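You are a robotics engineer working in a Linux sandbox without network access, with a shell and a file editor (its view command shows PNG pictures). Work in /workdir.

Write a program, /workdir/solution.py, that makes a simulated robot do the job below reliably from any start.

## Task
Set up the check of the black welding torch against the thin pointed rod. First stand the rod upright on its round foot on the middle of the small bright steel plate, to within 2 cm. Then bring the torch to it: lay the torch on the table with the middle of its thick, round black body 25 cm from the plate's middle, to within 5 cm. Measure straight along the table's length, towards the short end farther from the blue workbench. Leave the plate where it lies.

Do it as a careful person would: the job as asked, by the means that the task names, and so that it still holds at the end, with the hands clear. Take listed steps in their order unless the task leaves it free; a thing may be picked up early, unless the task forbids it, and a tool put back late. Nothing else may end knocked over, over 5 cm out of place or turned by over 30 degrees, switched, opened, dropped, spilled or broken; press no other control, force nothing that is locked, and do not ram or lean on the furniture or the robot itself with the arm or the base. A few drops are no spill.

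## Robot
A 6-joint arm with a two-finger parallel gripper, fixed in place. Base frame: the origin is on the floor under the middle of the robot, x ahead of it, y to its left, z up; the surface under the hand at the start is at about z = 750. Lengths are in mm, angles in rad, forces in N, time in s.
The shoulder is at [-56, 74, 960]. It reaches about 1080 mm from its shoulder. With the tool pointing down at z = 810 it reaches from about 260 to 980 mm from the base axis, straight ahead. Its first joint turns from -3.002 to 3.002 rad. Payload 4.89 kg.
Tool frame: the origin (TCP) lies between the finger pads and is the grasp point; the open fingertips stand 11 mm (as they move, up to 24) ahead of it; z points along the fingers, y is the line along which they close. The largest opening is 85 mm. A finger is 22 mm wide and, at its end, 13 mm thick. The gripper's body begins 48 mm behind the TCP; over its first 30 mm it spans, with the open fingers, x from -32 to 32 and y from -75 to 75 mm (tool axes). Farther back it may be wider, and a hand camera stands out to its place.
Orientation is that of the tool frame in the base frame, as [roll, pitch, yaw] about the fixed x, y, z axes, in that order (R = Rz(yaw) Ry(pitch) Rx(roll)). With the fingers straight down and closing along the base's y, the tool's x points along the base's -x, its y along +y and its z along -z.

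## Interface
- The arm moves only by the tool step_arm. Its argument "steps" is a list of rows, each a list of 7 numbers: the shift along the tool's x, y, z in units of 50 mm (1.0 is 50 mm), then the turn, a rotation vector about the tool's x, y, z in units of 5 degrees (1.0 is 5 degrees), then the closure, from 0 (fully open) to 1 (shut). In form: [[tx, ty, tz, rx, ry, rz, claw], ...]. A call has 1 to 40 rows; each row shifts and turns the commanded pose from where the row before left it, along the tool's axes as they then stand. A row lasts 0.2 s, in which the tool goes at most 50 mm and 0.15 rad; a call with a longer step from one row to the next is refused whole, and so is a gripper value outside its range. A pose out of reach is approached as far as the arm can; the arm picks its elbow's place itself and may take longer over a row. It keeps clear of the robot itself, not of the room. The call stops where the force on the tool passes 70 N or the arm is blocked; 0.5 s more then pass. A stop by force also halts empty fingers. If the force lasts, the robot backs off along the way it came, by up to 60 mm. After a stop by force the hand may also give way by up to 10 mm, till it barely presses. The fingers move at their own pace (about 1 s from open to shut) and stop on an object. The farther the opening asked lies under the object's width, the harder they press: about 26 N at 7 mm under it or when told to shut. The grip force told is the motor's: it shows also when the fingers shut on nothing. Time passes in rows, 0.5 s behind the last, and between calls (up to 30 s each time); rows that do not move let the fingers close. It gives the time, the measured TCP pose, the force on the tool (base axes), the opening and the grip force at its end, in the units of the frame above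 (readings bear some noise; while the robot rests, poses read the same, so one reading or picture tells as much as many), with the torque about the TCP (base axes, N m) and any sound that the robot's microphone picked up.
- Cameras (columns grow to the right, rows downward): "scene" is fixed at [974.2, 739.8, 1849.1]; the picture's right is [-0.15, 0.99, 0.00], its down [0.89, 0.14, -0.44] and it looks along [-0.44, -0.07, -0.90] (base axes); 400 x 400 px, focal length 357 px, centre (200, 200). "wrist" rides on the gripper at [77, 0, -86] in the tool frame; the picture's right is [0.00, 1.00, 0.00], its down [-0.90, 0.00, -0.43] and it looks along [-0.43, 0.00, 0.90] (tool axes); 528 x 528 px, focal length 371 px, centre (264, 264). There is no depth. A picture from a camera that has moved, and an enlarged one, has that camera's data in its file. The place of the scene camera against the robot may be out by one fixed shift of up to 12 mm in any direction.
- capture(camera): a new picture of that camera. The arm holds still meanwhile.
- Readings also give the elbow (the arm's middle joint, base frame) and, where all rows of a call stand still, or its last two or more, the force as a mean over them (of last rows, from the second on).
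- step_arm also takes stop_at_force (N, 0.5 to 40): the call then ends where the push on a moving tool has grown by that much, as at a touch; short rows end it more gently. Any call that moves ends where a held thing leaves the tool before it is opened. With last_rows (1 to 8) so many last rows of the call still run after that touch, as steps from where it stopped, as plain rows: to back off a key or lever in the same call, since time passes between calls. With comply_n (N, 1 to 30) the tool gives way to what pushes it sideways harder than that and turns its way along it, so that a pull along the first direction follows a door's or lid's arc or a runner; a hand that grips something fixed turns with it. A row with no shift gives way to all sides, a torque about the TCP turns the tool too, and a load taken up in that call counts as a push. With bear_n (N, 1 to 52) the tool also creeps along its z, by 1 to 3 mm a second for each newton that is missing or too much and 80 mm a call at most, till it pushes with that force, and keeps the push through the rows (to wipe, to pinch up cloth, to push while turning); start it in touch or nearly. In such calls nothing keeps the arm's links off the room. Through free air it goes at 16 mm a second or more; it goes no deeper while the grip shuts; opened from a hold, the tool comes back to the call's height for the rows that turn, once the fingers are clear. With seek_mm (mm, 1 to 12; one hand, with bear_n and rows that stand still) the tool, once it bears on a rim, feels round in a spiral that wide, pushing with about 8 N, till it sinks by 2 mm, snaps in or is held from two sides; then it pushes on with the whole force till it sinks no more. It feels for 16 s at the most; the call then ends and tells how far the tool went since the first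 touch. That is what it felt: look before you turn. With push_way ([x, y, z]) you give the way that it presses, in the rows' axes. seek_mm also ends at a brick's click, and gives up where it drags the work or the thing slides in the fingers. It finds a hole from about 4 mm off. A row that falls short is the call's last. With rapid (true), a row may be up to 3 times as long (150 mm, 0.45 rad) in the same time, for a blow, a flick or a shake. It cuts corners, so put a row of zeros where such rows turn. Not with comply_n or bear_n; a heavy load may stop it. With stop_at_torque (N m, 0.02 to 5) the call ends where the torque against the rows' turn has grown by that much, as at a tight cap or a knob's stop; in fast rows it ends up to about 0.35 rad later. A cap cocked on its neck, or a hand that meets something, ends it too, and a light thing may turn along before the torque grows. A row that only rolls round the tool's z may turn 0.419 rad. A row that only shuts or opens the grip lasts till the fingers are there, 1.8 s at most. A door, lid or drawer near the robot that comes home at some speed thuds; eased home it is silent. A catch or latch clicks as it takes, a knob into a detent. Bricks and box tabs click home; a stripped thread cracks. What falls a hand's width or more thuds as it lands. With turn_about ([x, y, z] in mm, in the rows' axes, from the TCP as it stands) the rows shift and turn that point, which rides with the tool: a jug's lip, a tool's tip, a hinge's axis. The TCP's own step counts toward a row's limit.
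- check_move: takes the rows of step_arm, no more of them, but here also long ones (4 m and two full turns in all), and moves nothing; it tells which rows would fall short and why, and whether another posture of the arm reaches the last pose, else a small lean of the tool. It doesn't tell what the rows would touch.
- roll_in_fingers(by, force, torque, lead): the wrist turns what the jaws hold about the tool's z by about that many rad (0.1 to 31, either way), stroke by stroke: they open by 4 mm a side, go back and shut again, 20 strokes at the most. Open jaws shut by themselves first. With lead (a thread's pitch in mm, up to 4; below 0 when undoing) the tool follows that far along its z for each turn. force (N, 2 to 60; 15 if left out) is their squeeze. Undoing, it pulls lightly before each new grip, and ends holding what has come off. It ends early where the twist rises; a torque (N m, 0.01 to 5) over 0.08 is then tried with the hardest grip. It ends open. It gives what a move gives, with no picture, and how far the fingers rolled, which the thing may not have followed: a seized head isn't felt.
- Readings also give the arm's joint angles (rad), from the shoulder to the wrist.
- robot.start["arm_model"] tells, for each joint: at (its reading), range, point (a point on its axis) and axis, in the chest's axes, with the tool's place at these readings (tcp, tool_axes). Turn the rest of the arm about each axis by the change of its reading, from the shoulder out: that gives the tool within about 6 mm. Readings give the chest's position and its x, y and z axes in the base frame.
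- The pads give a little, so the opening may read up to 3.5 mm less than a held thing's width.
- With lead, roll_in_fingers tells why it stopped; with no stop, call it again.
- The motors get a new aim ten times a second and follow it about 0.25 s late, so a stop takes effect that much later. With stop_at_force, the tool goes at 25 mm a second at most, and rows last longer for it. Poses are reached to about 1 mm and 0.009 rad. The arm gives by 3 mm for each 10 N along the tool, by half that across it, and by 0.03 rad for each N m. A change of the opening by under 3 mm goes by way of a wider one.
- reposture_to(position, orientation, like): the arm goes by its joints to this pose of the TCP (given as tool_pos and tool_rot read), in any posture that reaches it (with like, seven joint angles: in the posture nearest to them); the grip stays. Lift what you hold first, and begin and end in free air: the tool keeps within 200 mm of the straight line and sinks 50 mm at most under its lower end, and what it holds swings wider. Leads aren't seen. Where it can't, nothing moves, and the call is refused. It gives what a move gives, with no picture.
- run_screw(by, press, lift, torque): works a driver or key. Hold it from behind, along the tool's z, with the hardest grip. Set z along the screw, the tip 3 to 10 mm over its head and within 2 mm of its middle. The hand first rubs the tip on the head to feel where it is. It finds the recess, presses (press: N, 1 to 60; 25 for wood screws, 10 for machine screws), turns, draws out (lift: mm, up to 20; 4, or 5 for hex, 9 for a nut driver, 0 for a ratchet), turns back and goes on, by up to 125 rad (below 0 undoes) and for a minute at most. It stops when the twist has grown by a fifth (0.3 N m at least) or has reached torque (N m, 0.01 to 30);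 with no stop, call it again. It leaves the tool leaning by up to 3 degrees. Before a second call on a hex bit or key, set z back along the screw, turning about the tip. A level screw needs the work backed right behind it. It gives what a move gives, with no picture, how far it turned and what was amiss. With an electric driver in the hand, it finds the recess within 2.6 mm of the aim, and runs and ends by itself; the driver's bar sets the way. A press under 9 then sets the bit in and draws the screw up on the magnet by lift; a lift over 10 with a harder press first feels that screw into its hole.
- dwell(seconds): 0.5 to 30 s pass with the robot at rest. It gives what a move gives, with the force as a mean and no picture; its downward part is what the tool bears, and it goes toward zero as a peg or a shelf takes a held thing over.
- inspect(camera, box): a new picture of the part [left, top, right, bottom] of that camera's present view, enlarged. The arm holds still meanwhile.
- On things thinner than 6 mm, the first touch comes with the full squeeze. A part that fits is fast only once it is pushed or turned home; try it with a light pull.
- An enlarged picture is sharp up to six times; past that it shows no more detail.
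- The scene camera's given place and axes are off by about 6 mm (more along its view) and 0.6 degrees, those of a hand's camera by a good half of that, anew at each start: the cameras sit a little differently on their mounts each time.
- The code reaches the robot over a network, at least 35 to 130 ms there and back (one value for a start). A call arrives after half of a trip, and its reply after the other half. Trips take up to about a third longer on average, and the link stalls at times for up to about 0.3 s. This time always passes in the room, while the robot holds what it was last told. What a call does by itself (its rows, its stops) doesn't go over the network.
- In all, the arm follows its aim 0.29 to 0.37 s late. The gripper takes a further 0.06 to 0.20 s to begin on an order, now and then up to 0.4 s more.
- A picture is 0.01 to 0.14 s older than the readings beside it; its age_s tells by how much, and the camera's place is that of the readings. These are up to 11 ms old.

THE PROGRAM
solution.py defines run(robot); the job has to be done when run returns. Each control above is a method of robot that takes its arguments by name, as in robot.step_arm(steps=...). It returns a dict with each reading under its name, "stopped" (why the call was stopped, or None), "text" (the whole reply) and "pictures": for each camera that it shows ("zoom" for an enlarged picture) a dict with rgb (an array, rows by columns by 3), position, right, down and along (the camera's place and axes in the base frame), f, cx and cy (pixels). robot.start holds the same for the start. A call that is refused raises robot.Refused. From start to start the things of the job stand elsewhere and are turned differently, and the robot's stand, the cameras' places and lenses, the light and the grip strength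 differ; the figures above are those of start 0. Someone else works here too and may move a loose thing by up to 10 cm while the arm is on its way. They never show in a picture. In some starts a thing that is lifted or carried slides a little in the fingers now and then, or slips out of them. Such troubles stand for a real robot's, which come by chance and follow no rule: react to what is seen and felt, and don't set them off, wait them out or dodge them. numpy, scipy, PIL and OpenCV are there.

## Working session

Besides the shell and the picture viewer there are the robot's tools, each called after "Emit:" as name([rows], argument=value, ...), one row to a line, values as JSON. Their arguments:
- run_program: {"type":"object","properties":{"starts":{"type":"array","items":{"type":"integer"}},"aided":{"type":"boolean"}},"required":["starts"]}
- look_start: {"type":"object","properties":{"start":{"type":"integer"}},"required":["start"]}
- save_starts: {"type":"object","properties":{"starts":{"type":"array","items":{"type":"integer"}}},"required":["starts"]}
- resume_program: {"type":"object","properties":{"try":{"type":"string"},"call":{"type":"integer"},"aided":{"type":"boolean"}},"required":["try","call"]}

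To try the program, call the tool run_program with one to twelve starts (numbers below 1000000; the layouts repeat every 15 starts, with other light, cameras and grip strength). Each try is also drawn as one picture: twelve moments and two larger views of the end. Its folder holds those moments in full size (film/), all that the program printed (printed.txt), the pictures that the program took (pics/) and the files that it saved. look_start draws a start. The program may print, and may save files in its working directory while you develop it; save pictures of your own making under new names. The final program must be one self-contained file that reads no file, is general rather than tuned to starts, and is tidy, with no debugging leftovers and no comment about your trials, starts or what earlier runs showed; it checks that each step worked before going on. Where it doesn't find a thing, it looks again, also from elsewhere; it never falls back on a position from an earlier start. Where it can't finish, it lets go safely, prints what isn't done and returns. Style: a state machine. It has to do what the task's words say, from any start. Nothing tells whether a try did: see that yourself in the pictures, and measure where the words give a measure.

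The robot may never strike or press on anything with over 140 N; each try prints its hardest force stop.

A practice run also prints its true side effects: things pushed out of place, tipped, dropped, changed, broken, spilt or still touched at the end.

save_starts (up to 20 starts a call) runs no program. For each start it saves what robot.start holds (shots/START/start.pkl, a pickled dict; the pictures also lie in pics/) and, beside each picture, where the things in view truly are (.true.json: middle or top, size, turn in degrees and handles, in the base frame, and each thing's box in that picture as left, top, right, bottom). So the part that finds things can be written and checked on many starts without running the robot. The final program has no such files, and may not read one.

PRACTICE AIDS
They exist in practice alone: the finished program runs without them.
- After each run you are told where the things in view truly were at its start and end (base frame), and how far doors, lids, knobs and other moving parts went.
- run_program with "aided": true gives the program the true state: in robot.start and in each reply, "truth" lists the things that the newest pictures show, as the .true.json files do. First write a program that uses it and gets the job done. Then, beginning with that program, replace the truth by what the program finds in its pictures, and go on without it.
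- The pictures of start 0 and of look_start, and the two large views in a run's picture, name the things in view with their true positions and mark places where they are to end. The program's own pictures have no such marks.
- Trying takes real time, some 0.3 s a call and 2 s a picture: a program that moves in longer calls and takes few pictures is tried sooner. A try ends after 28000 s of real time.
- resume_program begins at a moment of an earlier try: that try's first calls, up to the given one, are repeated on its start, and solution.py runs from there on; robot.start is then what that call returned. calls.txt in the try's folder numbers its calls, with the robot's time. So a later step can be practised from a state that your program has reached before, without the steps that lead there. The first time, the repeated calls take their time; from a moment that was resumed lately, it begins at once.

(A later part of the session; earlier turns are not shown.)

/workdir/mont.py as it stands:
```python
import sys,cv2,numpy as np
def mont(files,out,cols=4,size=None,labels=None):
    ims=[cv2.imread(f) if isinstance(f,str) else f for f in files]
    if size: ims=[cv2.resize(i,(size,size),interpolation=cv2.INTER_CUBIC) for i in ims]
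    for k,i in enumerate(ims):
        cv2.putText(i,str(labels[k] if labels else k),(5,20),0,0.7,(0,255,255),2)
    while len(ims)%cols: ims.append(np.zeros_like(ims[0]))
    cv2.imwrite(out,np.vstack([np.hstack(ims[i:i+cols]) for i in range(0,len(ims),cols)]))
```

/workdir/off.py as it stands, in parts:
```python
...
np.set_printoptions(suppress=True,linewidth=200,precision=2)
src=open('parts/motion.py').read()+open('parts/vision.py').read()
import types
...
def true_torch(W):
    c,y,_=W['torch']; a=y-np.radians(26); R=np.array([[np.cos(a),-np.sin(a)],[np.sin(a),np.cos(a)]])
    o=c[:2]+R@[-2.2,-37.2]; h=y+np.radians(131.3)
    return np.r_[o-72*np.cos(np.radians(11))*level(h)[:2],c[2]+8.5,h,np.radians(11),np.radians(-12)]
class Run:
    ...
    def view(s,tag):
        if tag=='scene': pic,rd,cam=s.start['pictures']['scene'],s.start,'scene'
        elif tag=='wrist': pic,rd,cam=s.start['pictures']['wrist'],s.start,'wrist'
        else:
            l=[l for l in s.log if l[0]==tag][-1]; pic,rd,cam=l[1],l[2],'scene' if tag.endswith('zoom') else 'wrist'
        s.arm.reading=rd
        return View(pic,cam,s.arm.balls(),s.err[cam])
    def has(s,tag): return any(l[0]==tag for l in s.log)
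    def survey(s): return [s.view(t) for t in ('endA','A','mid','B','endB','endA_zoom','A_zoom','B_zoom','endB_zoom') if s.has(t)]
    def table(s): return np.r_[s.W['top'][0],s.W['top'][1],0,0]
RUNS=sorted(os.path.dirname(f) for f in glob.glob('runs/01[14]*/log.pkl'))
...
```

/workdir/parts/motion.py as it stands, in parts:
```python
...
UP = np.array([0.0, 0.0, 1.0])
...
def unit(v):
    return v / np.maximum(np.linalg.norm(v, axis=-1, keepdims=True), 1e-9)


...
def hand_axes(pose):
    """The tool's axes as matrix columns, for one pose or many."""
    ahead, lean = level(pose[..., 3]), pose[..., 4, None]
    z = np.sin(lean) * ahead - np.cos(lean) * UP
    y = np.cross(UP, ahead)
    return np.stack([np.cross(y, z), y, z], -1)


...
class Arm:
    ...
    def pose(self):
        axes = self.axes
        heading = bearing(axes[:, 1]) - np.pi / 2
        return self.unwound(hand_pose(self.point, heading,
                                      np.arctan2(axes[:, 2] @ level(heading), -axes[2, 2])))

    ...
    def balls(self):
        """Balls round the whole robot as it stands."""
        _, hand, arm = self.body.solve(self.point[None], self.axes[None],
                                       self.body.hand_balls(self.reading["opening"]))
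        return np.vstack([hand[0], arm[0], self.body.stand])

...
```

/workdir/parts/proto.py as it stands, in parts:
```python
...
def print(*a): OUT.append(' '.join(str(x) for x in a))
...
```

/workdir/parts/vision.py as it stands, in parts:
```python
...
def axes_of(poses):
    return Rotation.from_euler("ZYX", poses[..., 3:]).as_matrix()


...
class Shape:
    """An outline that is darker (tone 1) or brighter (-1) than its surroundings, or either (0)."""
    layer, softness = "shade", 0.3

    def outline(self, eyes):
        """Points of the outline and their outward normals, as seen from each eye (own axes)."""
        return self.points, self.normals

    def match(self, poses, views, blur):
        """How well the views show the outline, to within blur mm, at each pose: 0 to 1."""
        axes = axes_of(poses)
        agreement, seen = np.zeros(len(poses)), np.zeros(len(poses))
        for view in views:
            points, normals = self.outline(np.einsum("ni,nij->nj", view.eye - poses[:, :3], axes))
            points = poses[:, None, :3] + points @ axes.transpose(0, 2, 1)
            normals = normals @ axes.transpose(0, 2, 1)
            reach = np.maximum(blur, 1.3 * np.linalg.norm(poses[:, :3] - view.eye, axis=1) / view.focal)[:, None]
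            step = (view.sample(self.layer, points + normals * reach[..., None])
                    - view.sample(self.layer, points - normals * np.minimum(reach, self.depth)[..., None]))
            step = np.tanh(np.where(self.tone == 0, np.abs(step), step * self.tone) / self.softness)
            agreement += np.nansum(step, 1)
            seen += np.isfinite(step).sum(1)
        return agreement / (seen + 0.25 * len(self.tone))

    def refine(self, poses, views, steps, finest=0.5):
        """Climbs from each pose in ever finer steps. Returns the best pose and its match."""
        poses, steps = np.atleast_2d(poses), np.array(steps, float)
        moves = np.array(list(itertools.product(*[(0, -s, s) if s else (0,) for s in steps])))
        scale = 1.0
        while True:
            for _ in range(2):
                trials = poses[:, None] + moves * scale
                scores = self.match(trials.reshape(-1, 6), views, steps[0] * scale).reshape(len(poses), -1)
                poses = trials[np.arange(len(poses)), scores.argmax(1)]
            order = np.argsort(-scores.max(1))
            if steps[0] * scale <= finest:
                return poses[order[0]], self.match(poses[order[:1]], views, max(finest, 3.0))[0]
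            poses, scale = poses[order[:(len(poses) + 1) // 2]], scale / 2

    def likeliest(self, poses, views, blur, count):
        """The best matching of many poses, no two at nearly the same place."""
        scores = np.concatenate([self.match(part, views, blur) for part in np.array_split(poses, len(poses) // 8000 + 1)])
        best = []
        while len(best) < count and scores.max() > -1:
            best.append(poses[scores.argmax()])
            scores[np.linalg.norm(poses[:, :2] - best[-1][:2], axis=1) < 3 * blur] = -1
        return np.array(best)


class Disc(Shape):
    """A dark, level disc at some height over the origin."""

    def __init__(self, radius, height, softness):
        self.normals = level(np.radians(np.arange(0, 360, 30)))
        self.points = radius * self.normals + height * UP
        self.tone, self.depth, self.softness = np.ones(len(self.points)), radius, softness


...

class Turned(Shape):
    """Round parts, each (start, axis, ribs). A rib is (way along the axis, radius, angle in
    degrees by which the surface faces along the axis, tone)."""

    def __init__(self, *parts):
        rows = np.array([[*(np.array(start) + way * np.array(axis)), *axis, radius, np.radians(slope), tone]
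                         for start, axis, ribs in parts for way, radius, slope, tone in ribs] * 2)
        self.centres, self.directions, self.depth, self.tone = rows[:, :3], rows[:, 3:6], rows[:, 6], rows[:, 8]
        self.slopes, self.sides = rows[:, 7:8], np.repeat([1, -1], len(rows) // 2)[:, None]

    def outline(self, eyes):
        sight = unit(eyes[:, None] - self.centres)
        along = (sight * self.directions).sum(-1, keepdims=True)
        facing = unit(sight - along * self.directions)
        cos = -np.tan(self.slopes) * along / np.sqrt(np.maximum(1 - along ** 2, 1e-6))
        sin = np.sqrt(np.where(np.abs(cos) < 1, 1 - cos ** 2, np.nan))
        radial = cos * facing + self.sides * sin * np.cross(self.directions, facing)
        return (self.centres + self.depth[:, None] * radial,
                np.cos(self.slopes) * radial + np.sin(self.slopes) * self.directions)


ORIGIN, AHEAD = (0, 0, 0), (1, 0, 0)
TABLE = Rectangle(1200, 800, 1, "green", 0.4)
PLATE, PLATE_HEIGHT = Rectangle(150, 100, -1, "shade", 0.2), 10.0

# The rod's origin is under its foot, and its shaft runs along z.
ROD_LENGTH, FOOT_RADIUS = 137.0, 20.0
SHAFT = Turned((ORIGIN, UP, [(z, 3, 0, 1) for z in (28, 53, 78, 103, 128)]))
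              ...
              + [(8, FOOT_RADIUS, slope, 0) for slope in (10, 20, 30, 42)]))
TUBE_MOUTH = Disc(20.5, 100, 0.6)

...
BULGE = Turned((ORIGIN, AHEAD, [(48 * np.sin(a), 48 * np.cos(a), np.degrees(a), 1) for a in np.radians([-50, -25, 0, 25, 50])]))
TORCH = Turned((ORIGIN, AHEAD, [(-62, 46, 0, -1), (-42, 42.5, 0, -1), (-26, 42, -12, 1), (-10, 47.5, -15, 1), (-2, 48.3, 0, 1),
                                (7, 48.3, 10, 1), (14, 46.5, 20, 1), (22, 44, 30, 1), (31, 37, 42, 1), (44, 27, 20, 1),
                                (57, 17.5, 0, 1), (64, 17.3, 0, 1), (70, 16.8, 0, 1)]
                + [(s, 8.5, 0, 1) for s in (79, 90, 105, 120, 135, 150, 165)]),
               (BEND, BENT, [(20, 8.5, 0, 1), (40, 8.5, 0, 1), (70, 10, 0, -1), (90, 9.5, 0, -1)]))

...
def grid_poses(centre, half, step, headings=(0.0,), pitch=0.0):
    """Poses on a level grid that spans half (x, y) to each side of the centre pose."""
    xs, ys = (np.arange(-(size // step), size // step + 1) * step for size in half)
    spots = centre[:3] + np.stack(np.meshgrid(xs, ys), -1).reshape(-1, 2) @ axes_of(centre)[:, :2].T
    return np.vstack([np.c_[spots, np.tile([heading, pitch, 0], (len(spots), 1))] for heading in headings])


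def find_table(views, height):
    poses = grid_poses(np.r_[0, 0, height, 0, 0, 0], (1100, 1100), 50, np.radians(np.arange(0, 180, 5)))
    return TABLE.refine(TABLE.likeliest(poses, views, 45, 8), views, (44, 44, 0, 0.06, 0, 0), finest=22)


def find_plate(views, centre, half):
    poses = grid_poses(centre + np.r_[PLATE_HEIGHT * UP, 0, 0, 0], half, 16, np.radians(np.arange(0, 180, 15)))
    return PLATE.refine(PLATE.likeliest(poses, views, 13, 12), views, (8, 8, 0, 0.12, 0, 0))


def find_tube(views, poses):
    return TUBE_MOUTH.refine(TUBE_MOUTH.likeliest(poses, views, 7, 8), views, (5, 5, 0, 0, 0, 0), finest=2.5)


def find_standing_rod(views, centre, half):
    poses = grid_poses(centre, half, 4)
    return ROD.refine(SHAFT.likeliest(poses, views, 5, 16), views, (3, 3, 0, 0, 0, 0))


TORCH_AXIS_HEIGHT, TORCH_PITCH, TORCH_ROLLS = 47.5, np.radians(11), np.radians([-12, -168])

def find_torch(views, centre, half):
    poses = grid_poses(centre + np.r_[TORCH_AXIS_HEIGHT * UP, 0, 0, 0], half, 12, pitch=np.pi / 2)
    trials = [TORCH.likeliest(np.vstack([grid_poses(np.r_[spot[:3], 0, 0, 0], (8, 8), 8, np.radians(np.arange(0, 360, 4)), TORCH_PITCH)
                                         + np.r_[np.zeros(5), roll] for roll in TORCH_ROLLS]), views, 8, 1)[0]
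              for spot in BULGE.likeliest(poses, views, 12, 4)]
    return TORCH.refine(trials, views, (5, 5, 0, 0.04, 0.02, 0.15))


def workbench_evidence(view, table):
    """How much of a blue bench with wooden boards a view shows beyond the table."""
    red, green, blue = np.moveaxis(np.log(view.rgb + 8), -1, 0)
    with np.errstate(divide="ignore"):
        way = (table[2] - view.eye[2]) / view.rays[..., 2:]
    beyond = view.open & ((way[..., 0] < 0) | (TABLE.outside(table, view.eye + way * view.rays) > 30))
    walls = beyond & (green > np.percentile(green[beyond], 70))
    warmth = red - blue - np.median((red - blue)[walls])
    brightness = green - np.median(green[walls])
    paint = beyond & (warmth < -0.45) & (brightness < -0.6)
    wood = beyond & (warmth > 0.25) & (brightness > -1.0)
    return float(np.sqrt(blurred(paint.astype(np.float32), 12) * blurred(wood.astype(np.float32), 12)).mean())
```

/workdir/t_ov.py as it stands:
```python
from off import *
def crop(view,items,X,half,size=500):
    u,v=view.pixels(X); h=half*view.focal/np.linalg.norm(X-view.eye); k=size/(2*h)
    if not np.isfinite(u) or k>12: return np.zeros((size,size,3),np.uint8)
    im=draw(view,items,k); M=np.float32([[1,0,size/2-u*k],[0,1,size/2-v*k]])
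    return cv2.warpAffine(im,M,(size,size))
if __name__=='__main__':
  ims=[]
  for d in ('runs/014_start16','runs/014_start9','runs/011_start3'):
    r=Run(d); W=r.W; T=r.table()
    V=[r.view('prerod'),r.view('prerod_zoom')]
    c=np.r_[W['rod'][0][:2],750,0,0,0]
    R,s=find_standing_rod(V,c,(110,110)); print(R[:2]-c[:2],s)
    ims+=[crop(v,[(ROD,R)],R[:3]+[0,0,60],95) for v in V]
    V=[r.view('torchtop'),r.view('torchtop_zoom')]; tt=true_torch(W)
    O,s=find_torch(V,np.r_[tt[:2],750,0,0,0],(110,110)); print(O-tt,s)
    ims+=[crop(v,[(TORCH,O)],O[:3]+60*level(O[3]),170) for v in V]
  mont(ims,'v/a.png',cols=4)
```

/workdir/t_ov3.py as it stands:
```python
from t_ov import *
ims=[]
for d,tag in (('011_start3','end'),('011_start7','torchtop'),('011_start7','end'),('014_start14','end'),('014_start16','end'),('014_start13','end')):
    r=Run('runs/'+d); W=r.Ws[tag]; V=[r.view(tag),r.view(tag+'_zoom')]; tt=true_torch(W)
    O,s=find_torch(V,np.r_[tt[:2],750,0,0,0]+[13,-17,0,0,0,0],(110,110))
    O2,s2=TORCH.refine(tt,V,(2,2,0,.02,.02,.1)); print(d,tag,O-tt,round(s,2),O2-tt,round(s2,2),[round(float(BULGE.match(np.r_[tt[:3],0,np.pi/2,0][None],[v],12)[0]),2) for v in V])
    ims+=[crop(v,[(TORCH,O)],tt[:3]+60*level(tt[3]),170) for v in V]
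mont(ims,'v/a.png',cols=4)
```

View /workdir/v/a.png

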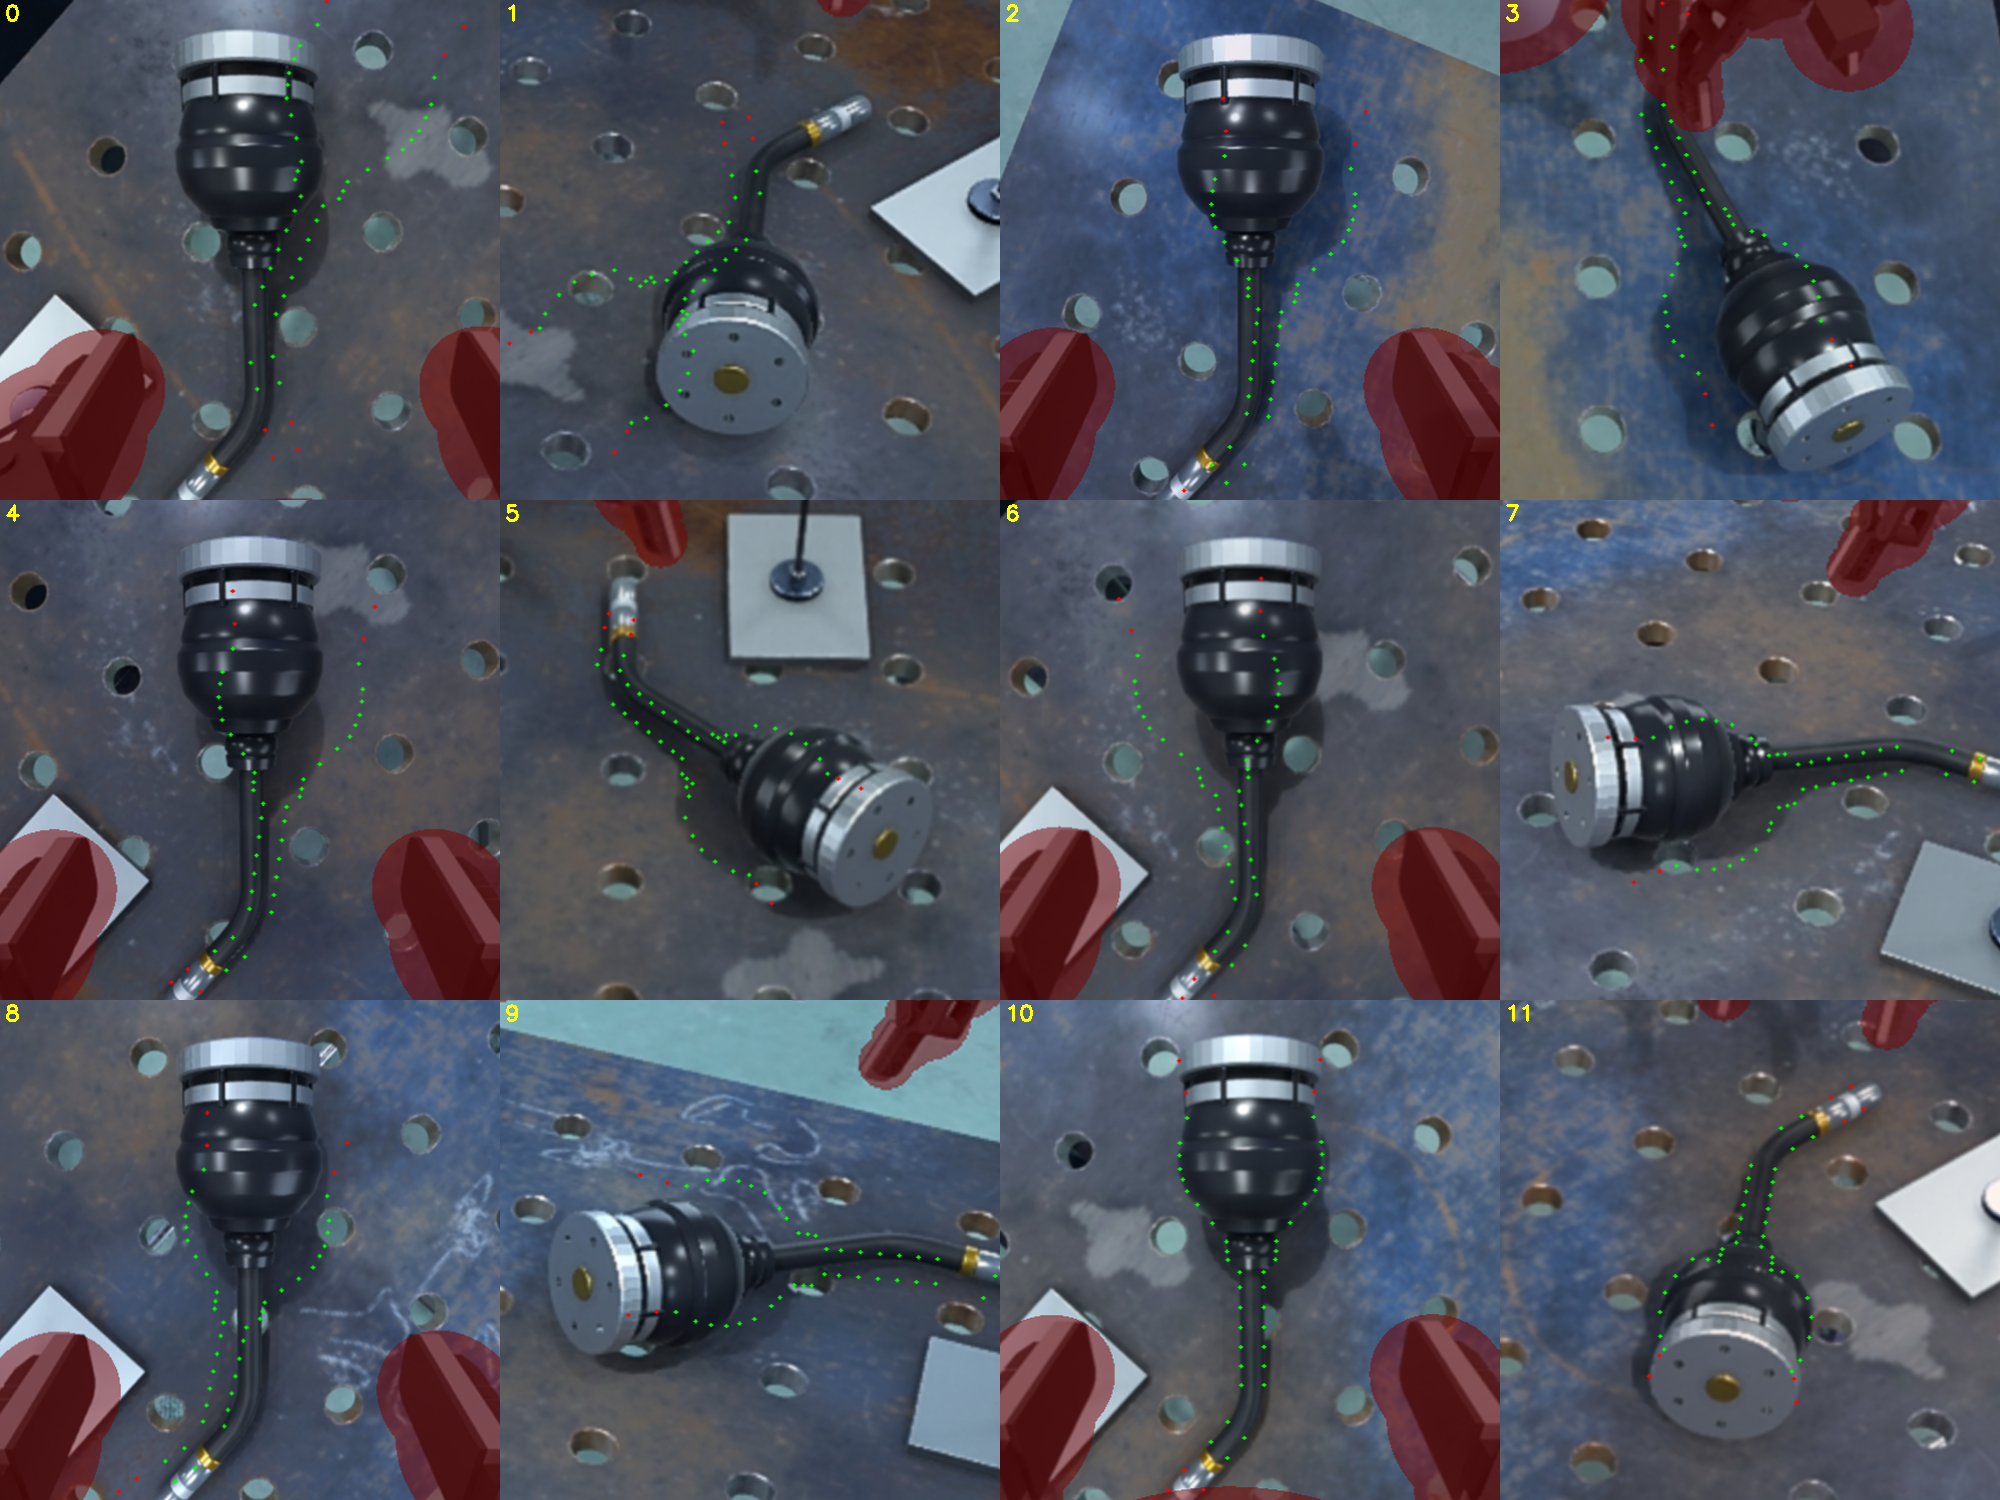

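```bash
cd /workdir && python3 - <<'E'
s=open('parts/vision.py').read()
old=s[s.index("class Turned(Shape):"):s.index("ORIGIN, AHEAD =")]
new='''class Turned(Shape):
    """Round parts, each (start, axis, ribs), where a rib is (way along the axis, radius, slope,
    tone). The slope is the angle in degrees by which the surface faces along the axis; one
    of +-90 stands for the edge of a band of colour, which shows on the near side."""

    def __init__(self, *parts):
        rows = np.array([[*(np.array(start) + way * np.array(axis)), *axis, radius, np.radians(slope), tone, round_by]
                         for start, axis, ribs in parts for way, radius, slope, tone in ribs
                         for round_by in ((-0.8, -0.25, 0.25, 0.8) if abs(slope) == 90 else (-2, 2))])
        self.centres, self.directions, self.depth, self.tone = rows[:, :3], rows[:, 3:6], rows[:, 6], rows[:, 8]
        self.slopes, self.round_by = rows[:, 7:8], rows[:, 9:]

    def outline(self, eyes):
        sight = unit(eyes[:, None] - self.centres)
        along = (sight * self.directions).sum(-1, keepdims=True)
        facing = unit(sight - along * self.directions)
        grazing = -np.tan(self.slopes) * along / np.sqrt(np.maximum(1 - along ** 2, 1e-6))
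        cos = np.where(np.abs(self.round_by) < 1, np.cos(self.round_by), grazing)
        sin = np.sign(self.round_by) * np.sqrt(np.where(np.abs(cos) < 1, 1 - cos ** 2, np.nan))
        radial = cos * facing + sin * np.cross(self.directions, facing)
        return (self.centres + self.depth[:, None] * radial,
                np.cos(self.slopes) * radial + np.sin(self.slopes) * self.directions)


'''
s=s.replace(old,new)
s=s.replace("[(-62, 46, 0, -1), (-42, 42.5, 0, -1), (-26, 42, -12, 1),","[(-62, 46, 0, -1), (-54, 45, -90, 1), (-36, 42.5, -90, 1), (-26, 42, -12, 1),")
s=s.replace("[(20, 8.5, 0, 1), (40, 8.5, 0, 1), (70, 10, 0, -1), (90, 9.5, 0, -1)]","[(20, 8.5, 0, 1), (38, 8.5, 0, 1), (51, 9, 90, 1), (70, 10, 0, -1), (90, 9.5, 0, -1)]")
old=s[s.index("    def likeliest("):s.index("class Disc(Shape)")]
new='''    def likeliest(self, poses, views, blur, count, apart):
        """The best matching of many poses, at least some mm apart."""
        parts = np.array_split(poses, len(poses) * len(self.tone) // 100000 + 1)
        scores, best = np.concatenate([self.match(part, views, blur) for part in parts]), []
        while len(best) < count and scores.max() > -1:
            best.append(poses[scores.argmax()])
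            scores[np.linalg.norm(poses[:, :2] - best[-1][:2], axis=1) <= apart] = -1
        return np.array(best)


'''
s=s.replace(old,new)
s=s.replace("TABLE.likeliest(poses, views, 45, 8)","TABLE.likeliest(poses, views, 45, 8, 120)").replace("PLATE.likeliest(poses, views, 13, 12)","PLATE.likeliest(poses, views, 13, 12, 20)").replace("TUBE_MOUTH.likeliest(poses, views, 7, 8)","TUBE_MOUTH.likeliest(poses, views, 7, 8, 20)").replace("SHAFT.likeliest(poses, views, 5, 16)","SHAFT.likeliest(poses, views, 5, 24, 9)")
old=s[s.index("    trials = [TORCH.likeliest"):s.index("def workbench_evidence")]
new='''    spots = BULGE.likeliest(poses, views, 12, 400, 0)[:, :3]
    poses = np.vstack([np.c_[spots, np.tile([heading, TORCH_PITCH, TORCH_ROLLS[0]], (len(spots), 1))]
                       for heading in np.radians(np.arange(0, 360, 7.5))])
    poses = [np.r_[pose[:5], roll] for pose in TORCH.likeliest(poses, views, 9, 8, 13) for roll in TORCH_ROLLS]
    return TORCH.refine(poses, views, (6, 6, 0, 0.05, 0.02, 0.15))


'''
s=s.replace(old,new)
open('parts/vision.py','w').write(s)
E
python3 t_ov3.py
```

```text
011_start3 end [-0.5   0.25  0.    0.01  0.02  0.01] 0.5 [-1.    0.    0.    0.01  0.01  0.02] 0.48 [0.43, 0.24]
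011_start7 torchtop [-0.88  0.62  0.    0.    0.    0.02] 0.68 [-1.    0.5   0.    0.    0.01  0.02] 0.67 [0.17, 0.43]
011_start7 end [-0.5  -0.88  0.   -0.01  0.05 -0.19] 0.55 [-2.5   0.    0.    0.    0.01  0.15] 0.54 [0.41, -0.05]
014_start14 end [-2.38 -0.5   0.   -0.01 -0.    0.02] 0.52 [-2.5  -0.5   0.   -0.01 -0.01  0.02] 0.52 [0.35, 0.24]
014_start16 end [-2.    1.38  0.   -0.02  0.    0.  ] 0.47 [ 0.    0.5   0.   -0.01  0.01  0.  ] 0.46 [0.36, 0.21]
014_start13 end [-1.25 -0.5   0.    0.01  0.02  0.02] 0.5 [-1.   -1.    0.    0.    0.02 -0.02] 0.48 [0.42, 0.4]
```

View /workdir/v/a.png

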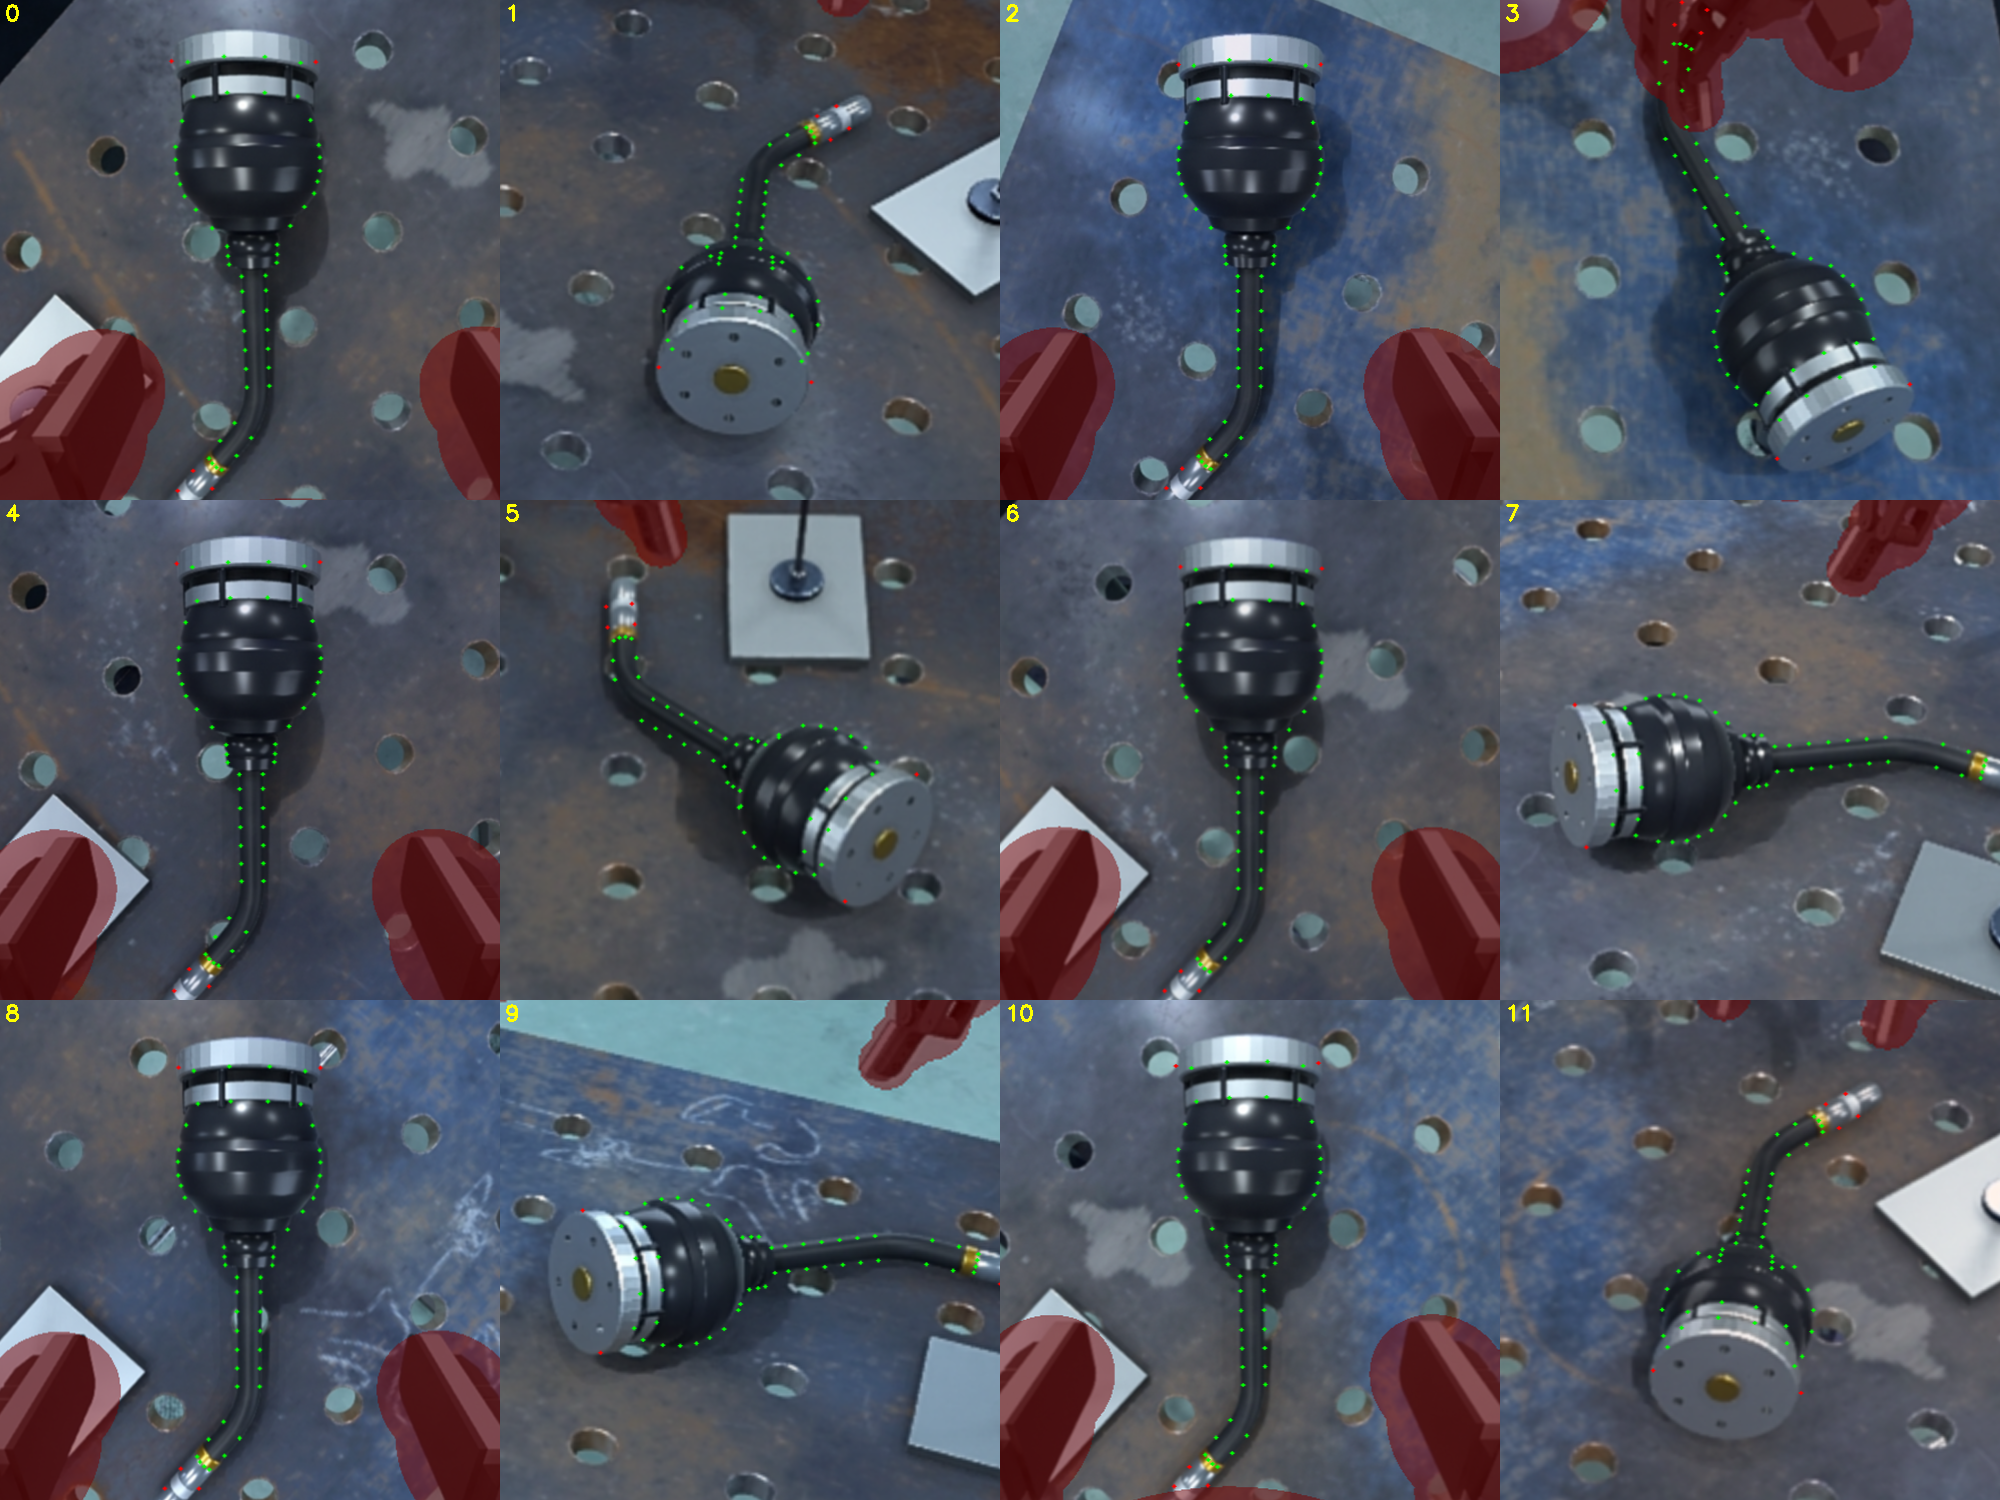

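```bash
cd /workdir && python3 - <<'E'
s=open('parts/vision.py').read()
s=s.replace("views, max(finest, 3.0))[0]","views, 3 * finest)[0]")
s=s.replace("(44, 44, 0, 0.06, 0, 0), finest=22)","(44, 44, 0, 0.06, 0, 0), finest=11)")
s=s.replace("(6, 6, 0, 0.05, 0.02, 0.15))","(6, 6, 0, 0.05, 0.02, 0.15), finest=0.75)")
s=s.replace("(8, 8, 0, 0.12, 0, 0))","(8, 8, 0, 0.12, 0, 0), finest=1)")
s=s.replace("(5, 5, 0, 0, 0, 0), finest=2.5)","(5, 5, 0, 0, 0, 0), finest=1.25)")
open('parts/vision.py','w').write(s)
s=open('parts/motion.py').read()
s=s.replace("return np.vstack([hand[0], arm[0], self.body.stand])","return np.vstack([hand[0], arm[0]])")
open('parts/motion.py','w').write(s)
E
cat > t_obj3.py <<'E'
from off import *
rng=np.random.default_rng(0)
F={'rod':find_standing_rod,'plate':find_plate,'torch':find_torch}
for d in RUNS[int(sys.argv[1])::2]:
    r=Run(d); out=[]
    for tag,kind in (('prerod','rod'),('rod50','rod'),('preplate','plate'),('overplate','plate'),('rodplaced','plate'),('rodplaced','rod'),('torchtop','torch'),('torchpre','torch'),('end','torch')):
        W=r.Ws[tag]; V=[r.view(t) for t in (tag,tag+'_zoom') if r.has(t)]
        if kind=='rod': c=np.r_[W['rod'][0]-[0,0,69],0,0,0]
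        if kind=='plate': c=np.r_[W['plate'][0]-[0,0,5],0,0,0]
        if kind=='torch': c=np.r_[true_torch(W)[:2],750,0,0,0]
        for VV in ([V,V[:1]] if len(V)>1 else [V]):
            p,s=F[kind](VV,c+np.r_[rng.uniform(-50,50,2),0,0,0,0],(110,110))
            out.append(f'{np.linalg.norm((p-c)[:2]):.0f}/{s*100:.0f}')
        out.append('|')
    # false: look for things where they are not
    out.append('FALSE')
    for tag,kind,where in (('rodlift','rod','prerod'),('preplate','rod','plate'),('torchtop','rod','torch'),('prerod','torch','rod'),('rodplaced','torch','plate'),('torchtop','plate','torch')):
        W=r.Ws['prerod']; V=[r.view(t) for t in (tag,tag+'_zoom') if r.has(t)]
        c=np.r_[W[{'prerod':'rod'}.get(where,where)][0][:2],750,0,0,0]
        p,s=F[kind](V,c,(110,110)); out.append(f'{kind}{s*100:.0f}')
    print(d[5:].ljust(12),*out)
E
export OMP_NUM_THREADS=1; (python3 t_obj3.py 0 > v/o0.txt &  python3 t_obj3.py 1 > v/o1.txt; wait); cat v/o0.txt v/o1.txt
```

```text
011_start1   1/65 3/62 | 8/61 | 2/86 2/71 | 1/76 | 1/89 0/80 | 1/75 1/71 | 1/62 2/64 | 2/52 | 1/52 3/37 | FALSE rod55 rod59 rod43 torch17 torch18 plate30
011_start3   1/72 3/63 | 2/63 | 3/85 3/71 | 34/48 | 3/80 4/68 | 1/81 3/76 | 2/68 1/53 | 3/48 | 1/48 0/55 | FALSE rod64 rod44 rod30 torch24 torch21 plate31
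011_start6   1/67 4/63 | 1/66 | 0/84 1/71 | 0/64 | 1/89 1/78 | 1/81 1/72 | 3/66 4/59 | 3/50 | 2/56 3/44 | FALSE rod48 rod41 rod32 torch28 torch23 plate29
014_start10  3/74 3/68 | 4/69 | 1/87 2/70 | 2/89 3/80 | 1/89 2/80 | 2/79 3/69 | 2/59 2/59 | 1/49 | 5/57 4/58 | FALSE rod50 rod47 rod38 torch28 torch17 plate26
014_start12  1/80 1/71 | 1/63 | 1/82 2/70 | 1/87 2/78 | 2/86 1/80 | 2/77 2/71 | 2/61 2/59 | 3/49 | 2/53 0/55 | FALSE rod48 rod52 rod34 torch22 torch19 plate29
014_start14  1/64 2/51 | 3/52 | 1/81 2/70 | 2/78 2/58 | 2/85 2/76 | 1/82 2/75 | 1/59 1/65 | 2/48 | 2/53 1/52 | FALSE rod41 rod48 rod36 torch18 torch19 plate27
014_start16  1/69 7/61 | 8/62 | 3/78 3/62 | 3/83 2/77 | 2/87 2/77 | 2/75 2/66 | 3/56 2/56 | 2/48 | 2/45 1/46 | FALSE rod48 rod46 rod38 torch17 torch18 plate37
011_start2   1/71 2/65 | 4/62 | 1/87 3/71 | 3/66 | 2/76 3/73 | 1/75 4/65 | 3/52 1/58 | 3/51 | 1/51 2/46 | FALSE rod59 rod59 rod36 torch15 torch21 plate26
011_start4   1/70 1/62 | 2/59 | 1/86 0/73 | 1/79 | 1/88 1/79 | 1/78 2/68 | 4/65 4/53 | 1/42 | 5/47 6/40 | FALSE rod46 rod56 rod50 torch20 torch20 plate29
011_start7   2/73 3/65 | 2/61 | 3/81 3/64 | 2/71 | 3/88 3/78 | 2/70 3/59 | 1/65 1/56 | 1/50 | 3/52 3/48 | FALSE rod53 rod43 rod34 torch19 torch20 plate33
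014_start11  1/71 7/63 | 6/60 | 1/81 1/64 | 1/84 1/68 | 1/85 1/75 | 1/72 3/62 | 3/62 3/56 | 6/47 | 3/47 3/57 | FALSE rod46 rod38 rod33 torch15 torch18 plate30
014_start13  2/68 5/61 | 3/62 | 1/86 2/74 | 2/82 1/77 | 2/89 1/80 | 2/75 2/69 | 1/68 2/65 | 1/46 | 2/43 1/50 | FALSE rod49 rod39 rod39 torch18 torch19 plate31
014_start15  2/70 6/57 | 2/67 | 2/81 2/65 | 2/84 35/60 | 2/81 3/68 | 1/80 3/72 | 3/63 2/60 | 2/49 | 2/52 0/61 | FALSE rod51 rod42 rod36 torch25 torch15 plate32
014_start9   1/72 2/63 | 2/65 | 1/80 1/63 | 1/81 1/55 | 2/88 2/76 | 1/83 1/77 | 5/61 4/54 | 3/47 | 5/45 4/43 | FALSE rod36 rod36 rod35 torch31 torch22 plate33
```

```bash
cd /workdir && python3 - <<'E'
s=open('parts/vision.py').read()
old=s[s.index("    def likeliest("):s.index("class Disc(Shape)")]
new='''    def ranked(self, poses, views, blur):
        """The poses, from the best matching to the worst."""
        parts = np.array_split(poses, len(poses) * len(self.tone) // 100000 + 1)
        return poses[np.argsort(-np.concatenate([self.match(part, views, blur) for part in parts]))]


def first_few(poses, count, apart):
    """The first of the poses that lie at least some mm apart."""
    chosen = []
    while len(chosen) < count and len(poses):
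        chosen.append(poses[0])
        poses = poses[np.linalg.norm(poses[:, :3] - poses[0, :3], axis=1) >= apart]
    return np.array(chosen)


'''
s=s.replace(old,new)
s=s.replace("TABLE.likeliest(poses, views, 45, 8, 120)","first_few(TABLE.ranked(poses, views, 45), 8, 120)").replace("PLATE.likeliest(poses, views, 13, 12, 20)","first_few(PLATE.ranked(poses, views, 13), 12, 20)").replace("TUBE_MOUTH.likeliest(poses, views, 7, 8, 20)","first_few(TUBE_MOUTH.ranked(poses, views, 7), 8, 20)")
s=s.replace("""    poses = grid_poses(centre, half, 4)
    return ROD.refine(SHAFT.likeliest(poses, views, 5, 24, 9), views, (3, 3, 0, 0, 0, 0))""","""    poses = SHAFT.ranked(grid_poses(centre, half, 3.5), views, 4)[:1500]
    return ROD.refine(first_few(ROD.ranked(poses, views, 3), 16, 5), views, (2, 2, 0, 0, 0, 0))""")
s=s.replace("BULGE.likeliest(poses, views, 12, 400, 0)[:, :3]","BULGE.ranked(poses, views, 12)[:400, :3]").replace("TORCH.likeliest(poses, views, 9, 8, 13)","first_few(TORCH.ranked(poses, views, 9), 8, 13)")
s=s.replace("""            step = np.tanh(np.where(self.tone == 0, np.abs(step), step * self.tone) / self.softness)
""","""            step = np.tanh(np.where(self.tone == 0, np.abs(step), step * self.tone) / self.softness)
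            if self.thin:
                step = step.reshape(len(poses), -1, 2).min(-1).repeat(2, 1)
""")
s=s.replace('''    layer, softness = "shade", 0.3
''','''    layer, softness, thin = "shade", 0.3, False
''')
s=s.replace("    def __init__(self, *parts):\n","    def __init__(self, *parts, thin=False):\n        self.thin = thin\n")
s=s.replace("((-0.8, -0.25, 0.25, 0.8) if","((-0.8, 0.8, -0.25, 0.25) if")
old=s[s.index("SHAFT = "):s.index("TUBE_MOUTH = ")]
new='''SHAFT = Turned((ORIGIN, UP, [(z, 3, 0, 1) for z in (28, 53, 78, 103, 128)]), thin=True)
ROD = Turned((ORIGIN, UP, [(z, 3, 0, 1) for z in range(30, 130, 11)] + [(131, 3, 22, 1), (135, 1.5, 40, 1)]
              + [(0, FOOT_RADIUS, slope, 1) for slope in (-10, -20, -30, -42, -56)] + [(5, FOOT_RADIUS, 90, 1)]
              + [(7, FOOT_RADIUS, slope, 0) for slope in (15, 35)]), thin=True)
'''
s=s.replace(old,new)
s=s.replace('''TORCH_AXIS_HEIGHT, TORCH_PITCH''','''def find_held_rod(views, expected):
    """The rod between the jaws: it may have slid along the pads and swung between them."""
    axes = axes_of(expected)
    grip = expected[:3] + 105 * axes[:, 2]
    poses = np.array([np.r_[grip + ahead * axes[:, 0], expected[3], expected[4] + swing, 0]
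                      for ahead in range(-9, 10, 3) for swing in np.radians(np.arange(-30, 31, 1.5))])
    poses = np.vstack([poses - np.c_[way * axes_of(poses)[:, :, 2], np.zeros((len(poses), 3))] for way in range(96, 146, 3)])
    return ROD.refine(first_few(ROD.ranked(poses, views, 3), 12, 4), views, (1.6, 1.6, 1.6, 0, 0.016, 0.016))


TORCH_AXIS_HEIGHT, TORCH_PITCH''')
open('parts/vision.py','w').write(s)
E
cat > t_obj4.py <<'E'
from t_ov import *
rng=np.random.default_rng(0); ims=[]
for d in RUNS[int(sys.argv[1])::2]:
    r=Run(d); out=[]
    for tag in ('prerod','rod50','rodplaced'):
        W=r.Ws[tag]; V=[r.view(t) for t in (tag,tag+'_zoom') if r.has(t)]
        c=np.r_[W['rod'][0]-[0,0,69],0,0,0]
        for VV in ([V,V[:1]] if len(V)>1 else [V]):
            p,s=find_standing_rod(VV,c+np.r_[rng.uniform(-50,50,2),0,0,0,0],(110,110))
            out.append(f'{np.linalg.norm((p-c)[:2]):.0f}/{s*100:.0f}')
        out.append('|')
    V=r.survey(); c=np.r_[r.W['rod'][0]-[0,0,69],0,0,0]; p,s=find_standing_rod(V,r.table(),TABLE.half-20); out.append(f'survey {np.linalg.norm((p-c)[:2]):.0f}/{s*100:.0f}')
    out.append('FALSE')
    for tag,where in (('rodlift','rod'),('preplate','plate'),('torchtop','torch')):
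        W=r.Ws['prerod']; V=[r.view(t) for t in (tag,tag+'_zoom') if r.has(t)]
        c=np.r_[W[where][0][:2],750,0,0,0]
        p,s=find_standing_rod(V,c,(110,110)); out.append(f'{s*100:.0f}')
    out.append('HELD')
    for tag in ('preplate','overplate'):
        W=r.Ws[tag]; V=[r.view(t) for t in (tag,tag+'_zoom') if r.has(t)]; g=r.arm.pose
        e=np.r_[g[:3]+6*hand_axes(g)[:,2]-105*UP,g[3],0,0]
        for VV in ([V,V[:1]] if len(V)>1 else [V]):
            p,s=find_held_rod(VV,e); mid=p[:3]+68.5*axes_of(p)[:,2]
            out.append(f"[{np.linalg.norm(mid-W['rod'][0]):.0f} {np.degrees(p[4]):.0f},{np.degrees(p[5]):.0f}({W['rod'][2]}) {s*100:.0f}]")
    print(d[5:].ljust(12),*out)
E
export OMP_NUM_THREADS=1; (python3 t_obj4.py 0 > v/o0.txt &  python3 t_obj4.py 1 > v/o1.txt; wait); cat v/o0.txt v/o1.txt
```

```text
011_start1   1/57 4/52 | 1/51 | 1/69 1/60 | survey 1/64 FALSE 42 45 17 HELD [1 -2,-0(1) 55] [14 -19,0(1) 59] [8 4,-0(0) 61]
011_start3   1/72 1/62 | 1/61 | 1/81 2/73 | survey 0/66 FALSE 44 32 21 HELD [2 -1,0(0) 75] [28 -4,-0(0) 62] [38 2,-0(1) 62]
011_start6   1/60 2/69 | 1/60 | 1/79 2/69 | survey 1/49 FALSE 46 26 19 HELD [1 -1,1(0) 55] [34 -28,-0(0) 53] [8 1,-0(1) 65]
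014_start10  2/69 3/55 | 5/56 | 2/76 1/65 | survey 2/69 FALSE 39 33 18 HELD [1 -0,0(2) 58] [38 -25,0(2) 58] [2 -3,-0(2) 72] [40 -28,-0(2) 56]
014_start12  1/76 2/63 | 2/51 | 2/67 3/67 | survey 2/62 FALSE 31 33 15 HELD [3 0,-0(2) 60] [39 -17,0(2) 58] [1 -1,0(2) 72] [4 1,0(2) 61]
014_start14  2/54 2/36 | 1/37 | 1/83 1/73 | survey 1/71 FALSE 34 35 16 HELD [2 1,0(0) 72] [39 -1,-1(0) 62] [2 -0,0(0) 76] [2 -1,0(0) 64]
014_start16  2/66 8/53 | 2/53 | 2/65 2/57 | survey 3/66 FALSE 43 31 22 HELD [2 -3,0(4) 63] [34 -22,-0(4) 55] [1 -4,0(4) 73] [7 -2,0(4) 56]
011_start2   1/69 3/51 | 7/47 | 1/69 2/58 | survey 1/58 FALSE 43 45 14 HELD [1 0,0(0) 58] [14 -23,1(0) 56] [21 -27,0(1) 58]
011_start4   1/67 1/54 | 2/52 | 2/72 2/60 | survey 1/66 FALSE 37 38 16 HELD [8 -8,-0(0) 47] [22 -23,-1(0) 56] [11 -4,-0(0) 54]
011_start7   2/69 13/43 | 2/62 | 1/68 2/57 | survey 3/58 FALSE 46 38 17 HELD [1 1,0(0) 65] [38 4,-0(0) 60] [32 4,-0(0) 56]
014_start11  1/67 5/50 | 4/47 | 0/68 1/57 | survey 2/64 FALSE 41 28 13 HELD [5 -4,0(2) 45] [43 -32,1(2) 50] [3 -5,0(2) 60] [4 -7,-0(2) 54]
014_start13  2/71 1/48 | 21/42 | 2/74 2/66 | survey 2/62 FALSE 36 24 19 HELD [1 -4,-0(3) 64] [31 -16,-0(3) 56] [1 -2,0(3) 72] [4 -0,0(3) 64]
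014_start15  2/62 2/44 | 1/55 | 1/80 4/70 | survey 1/62 FALSE 29 32 20 HELD [2 -1,0(0) 73] [3 -3,-0(0) 61] [1 0,-0(0) 77] [14 -7,0(0) 62]
014_start9   1/70 2/59 | 2/73 | 2/81 4/76 | survey 3/61 FALSE 29 33 21 HELD [2 1,-0(0) 69] [8 1,-0(0) 68] [2 0,-0(0) 78] [7 5,-0(0) 66]
```

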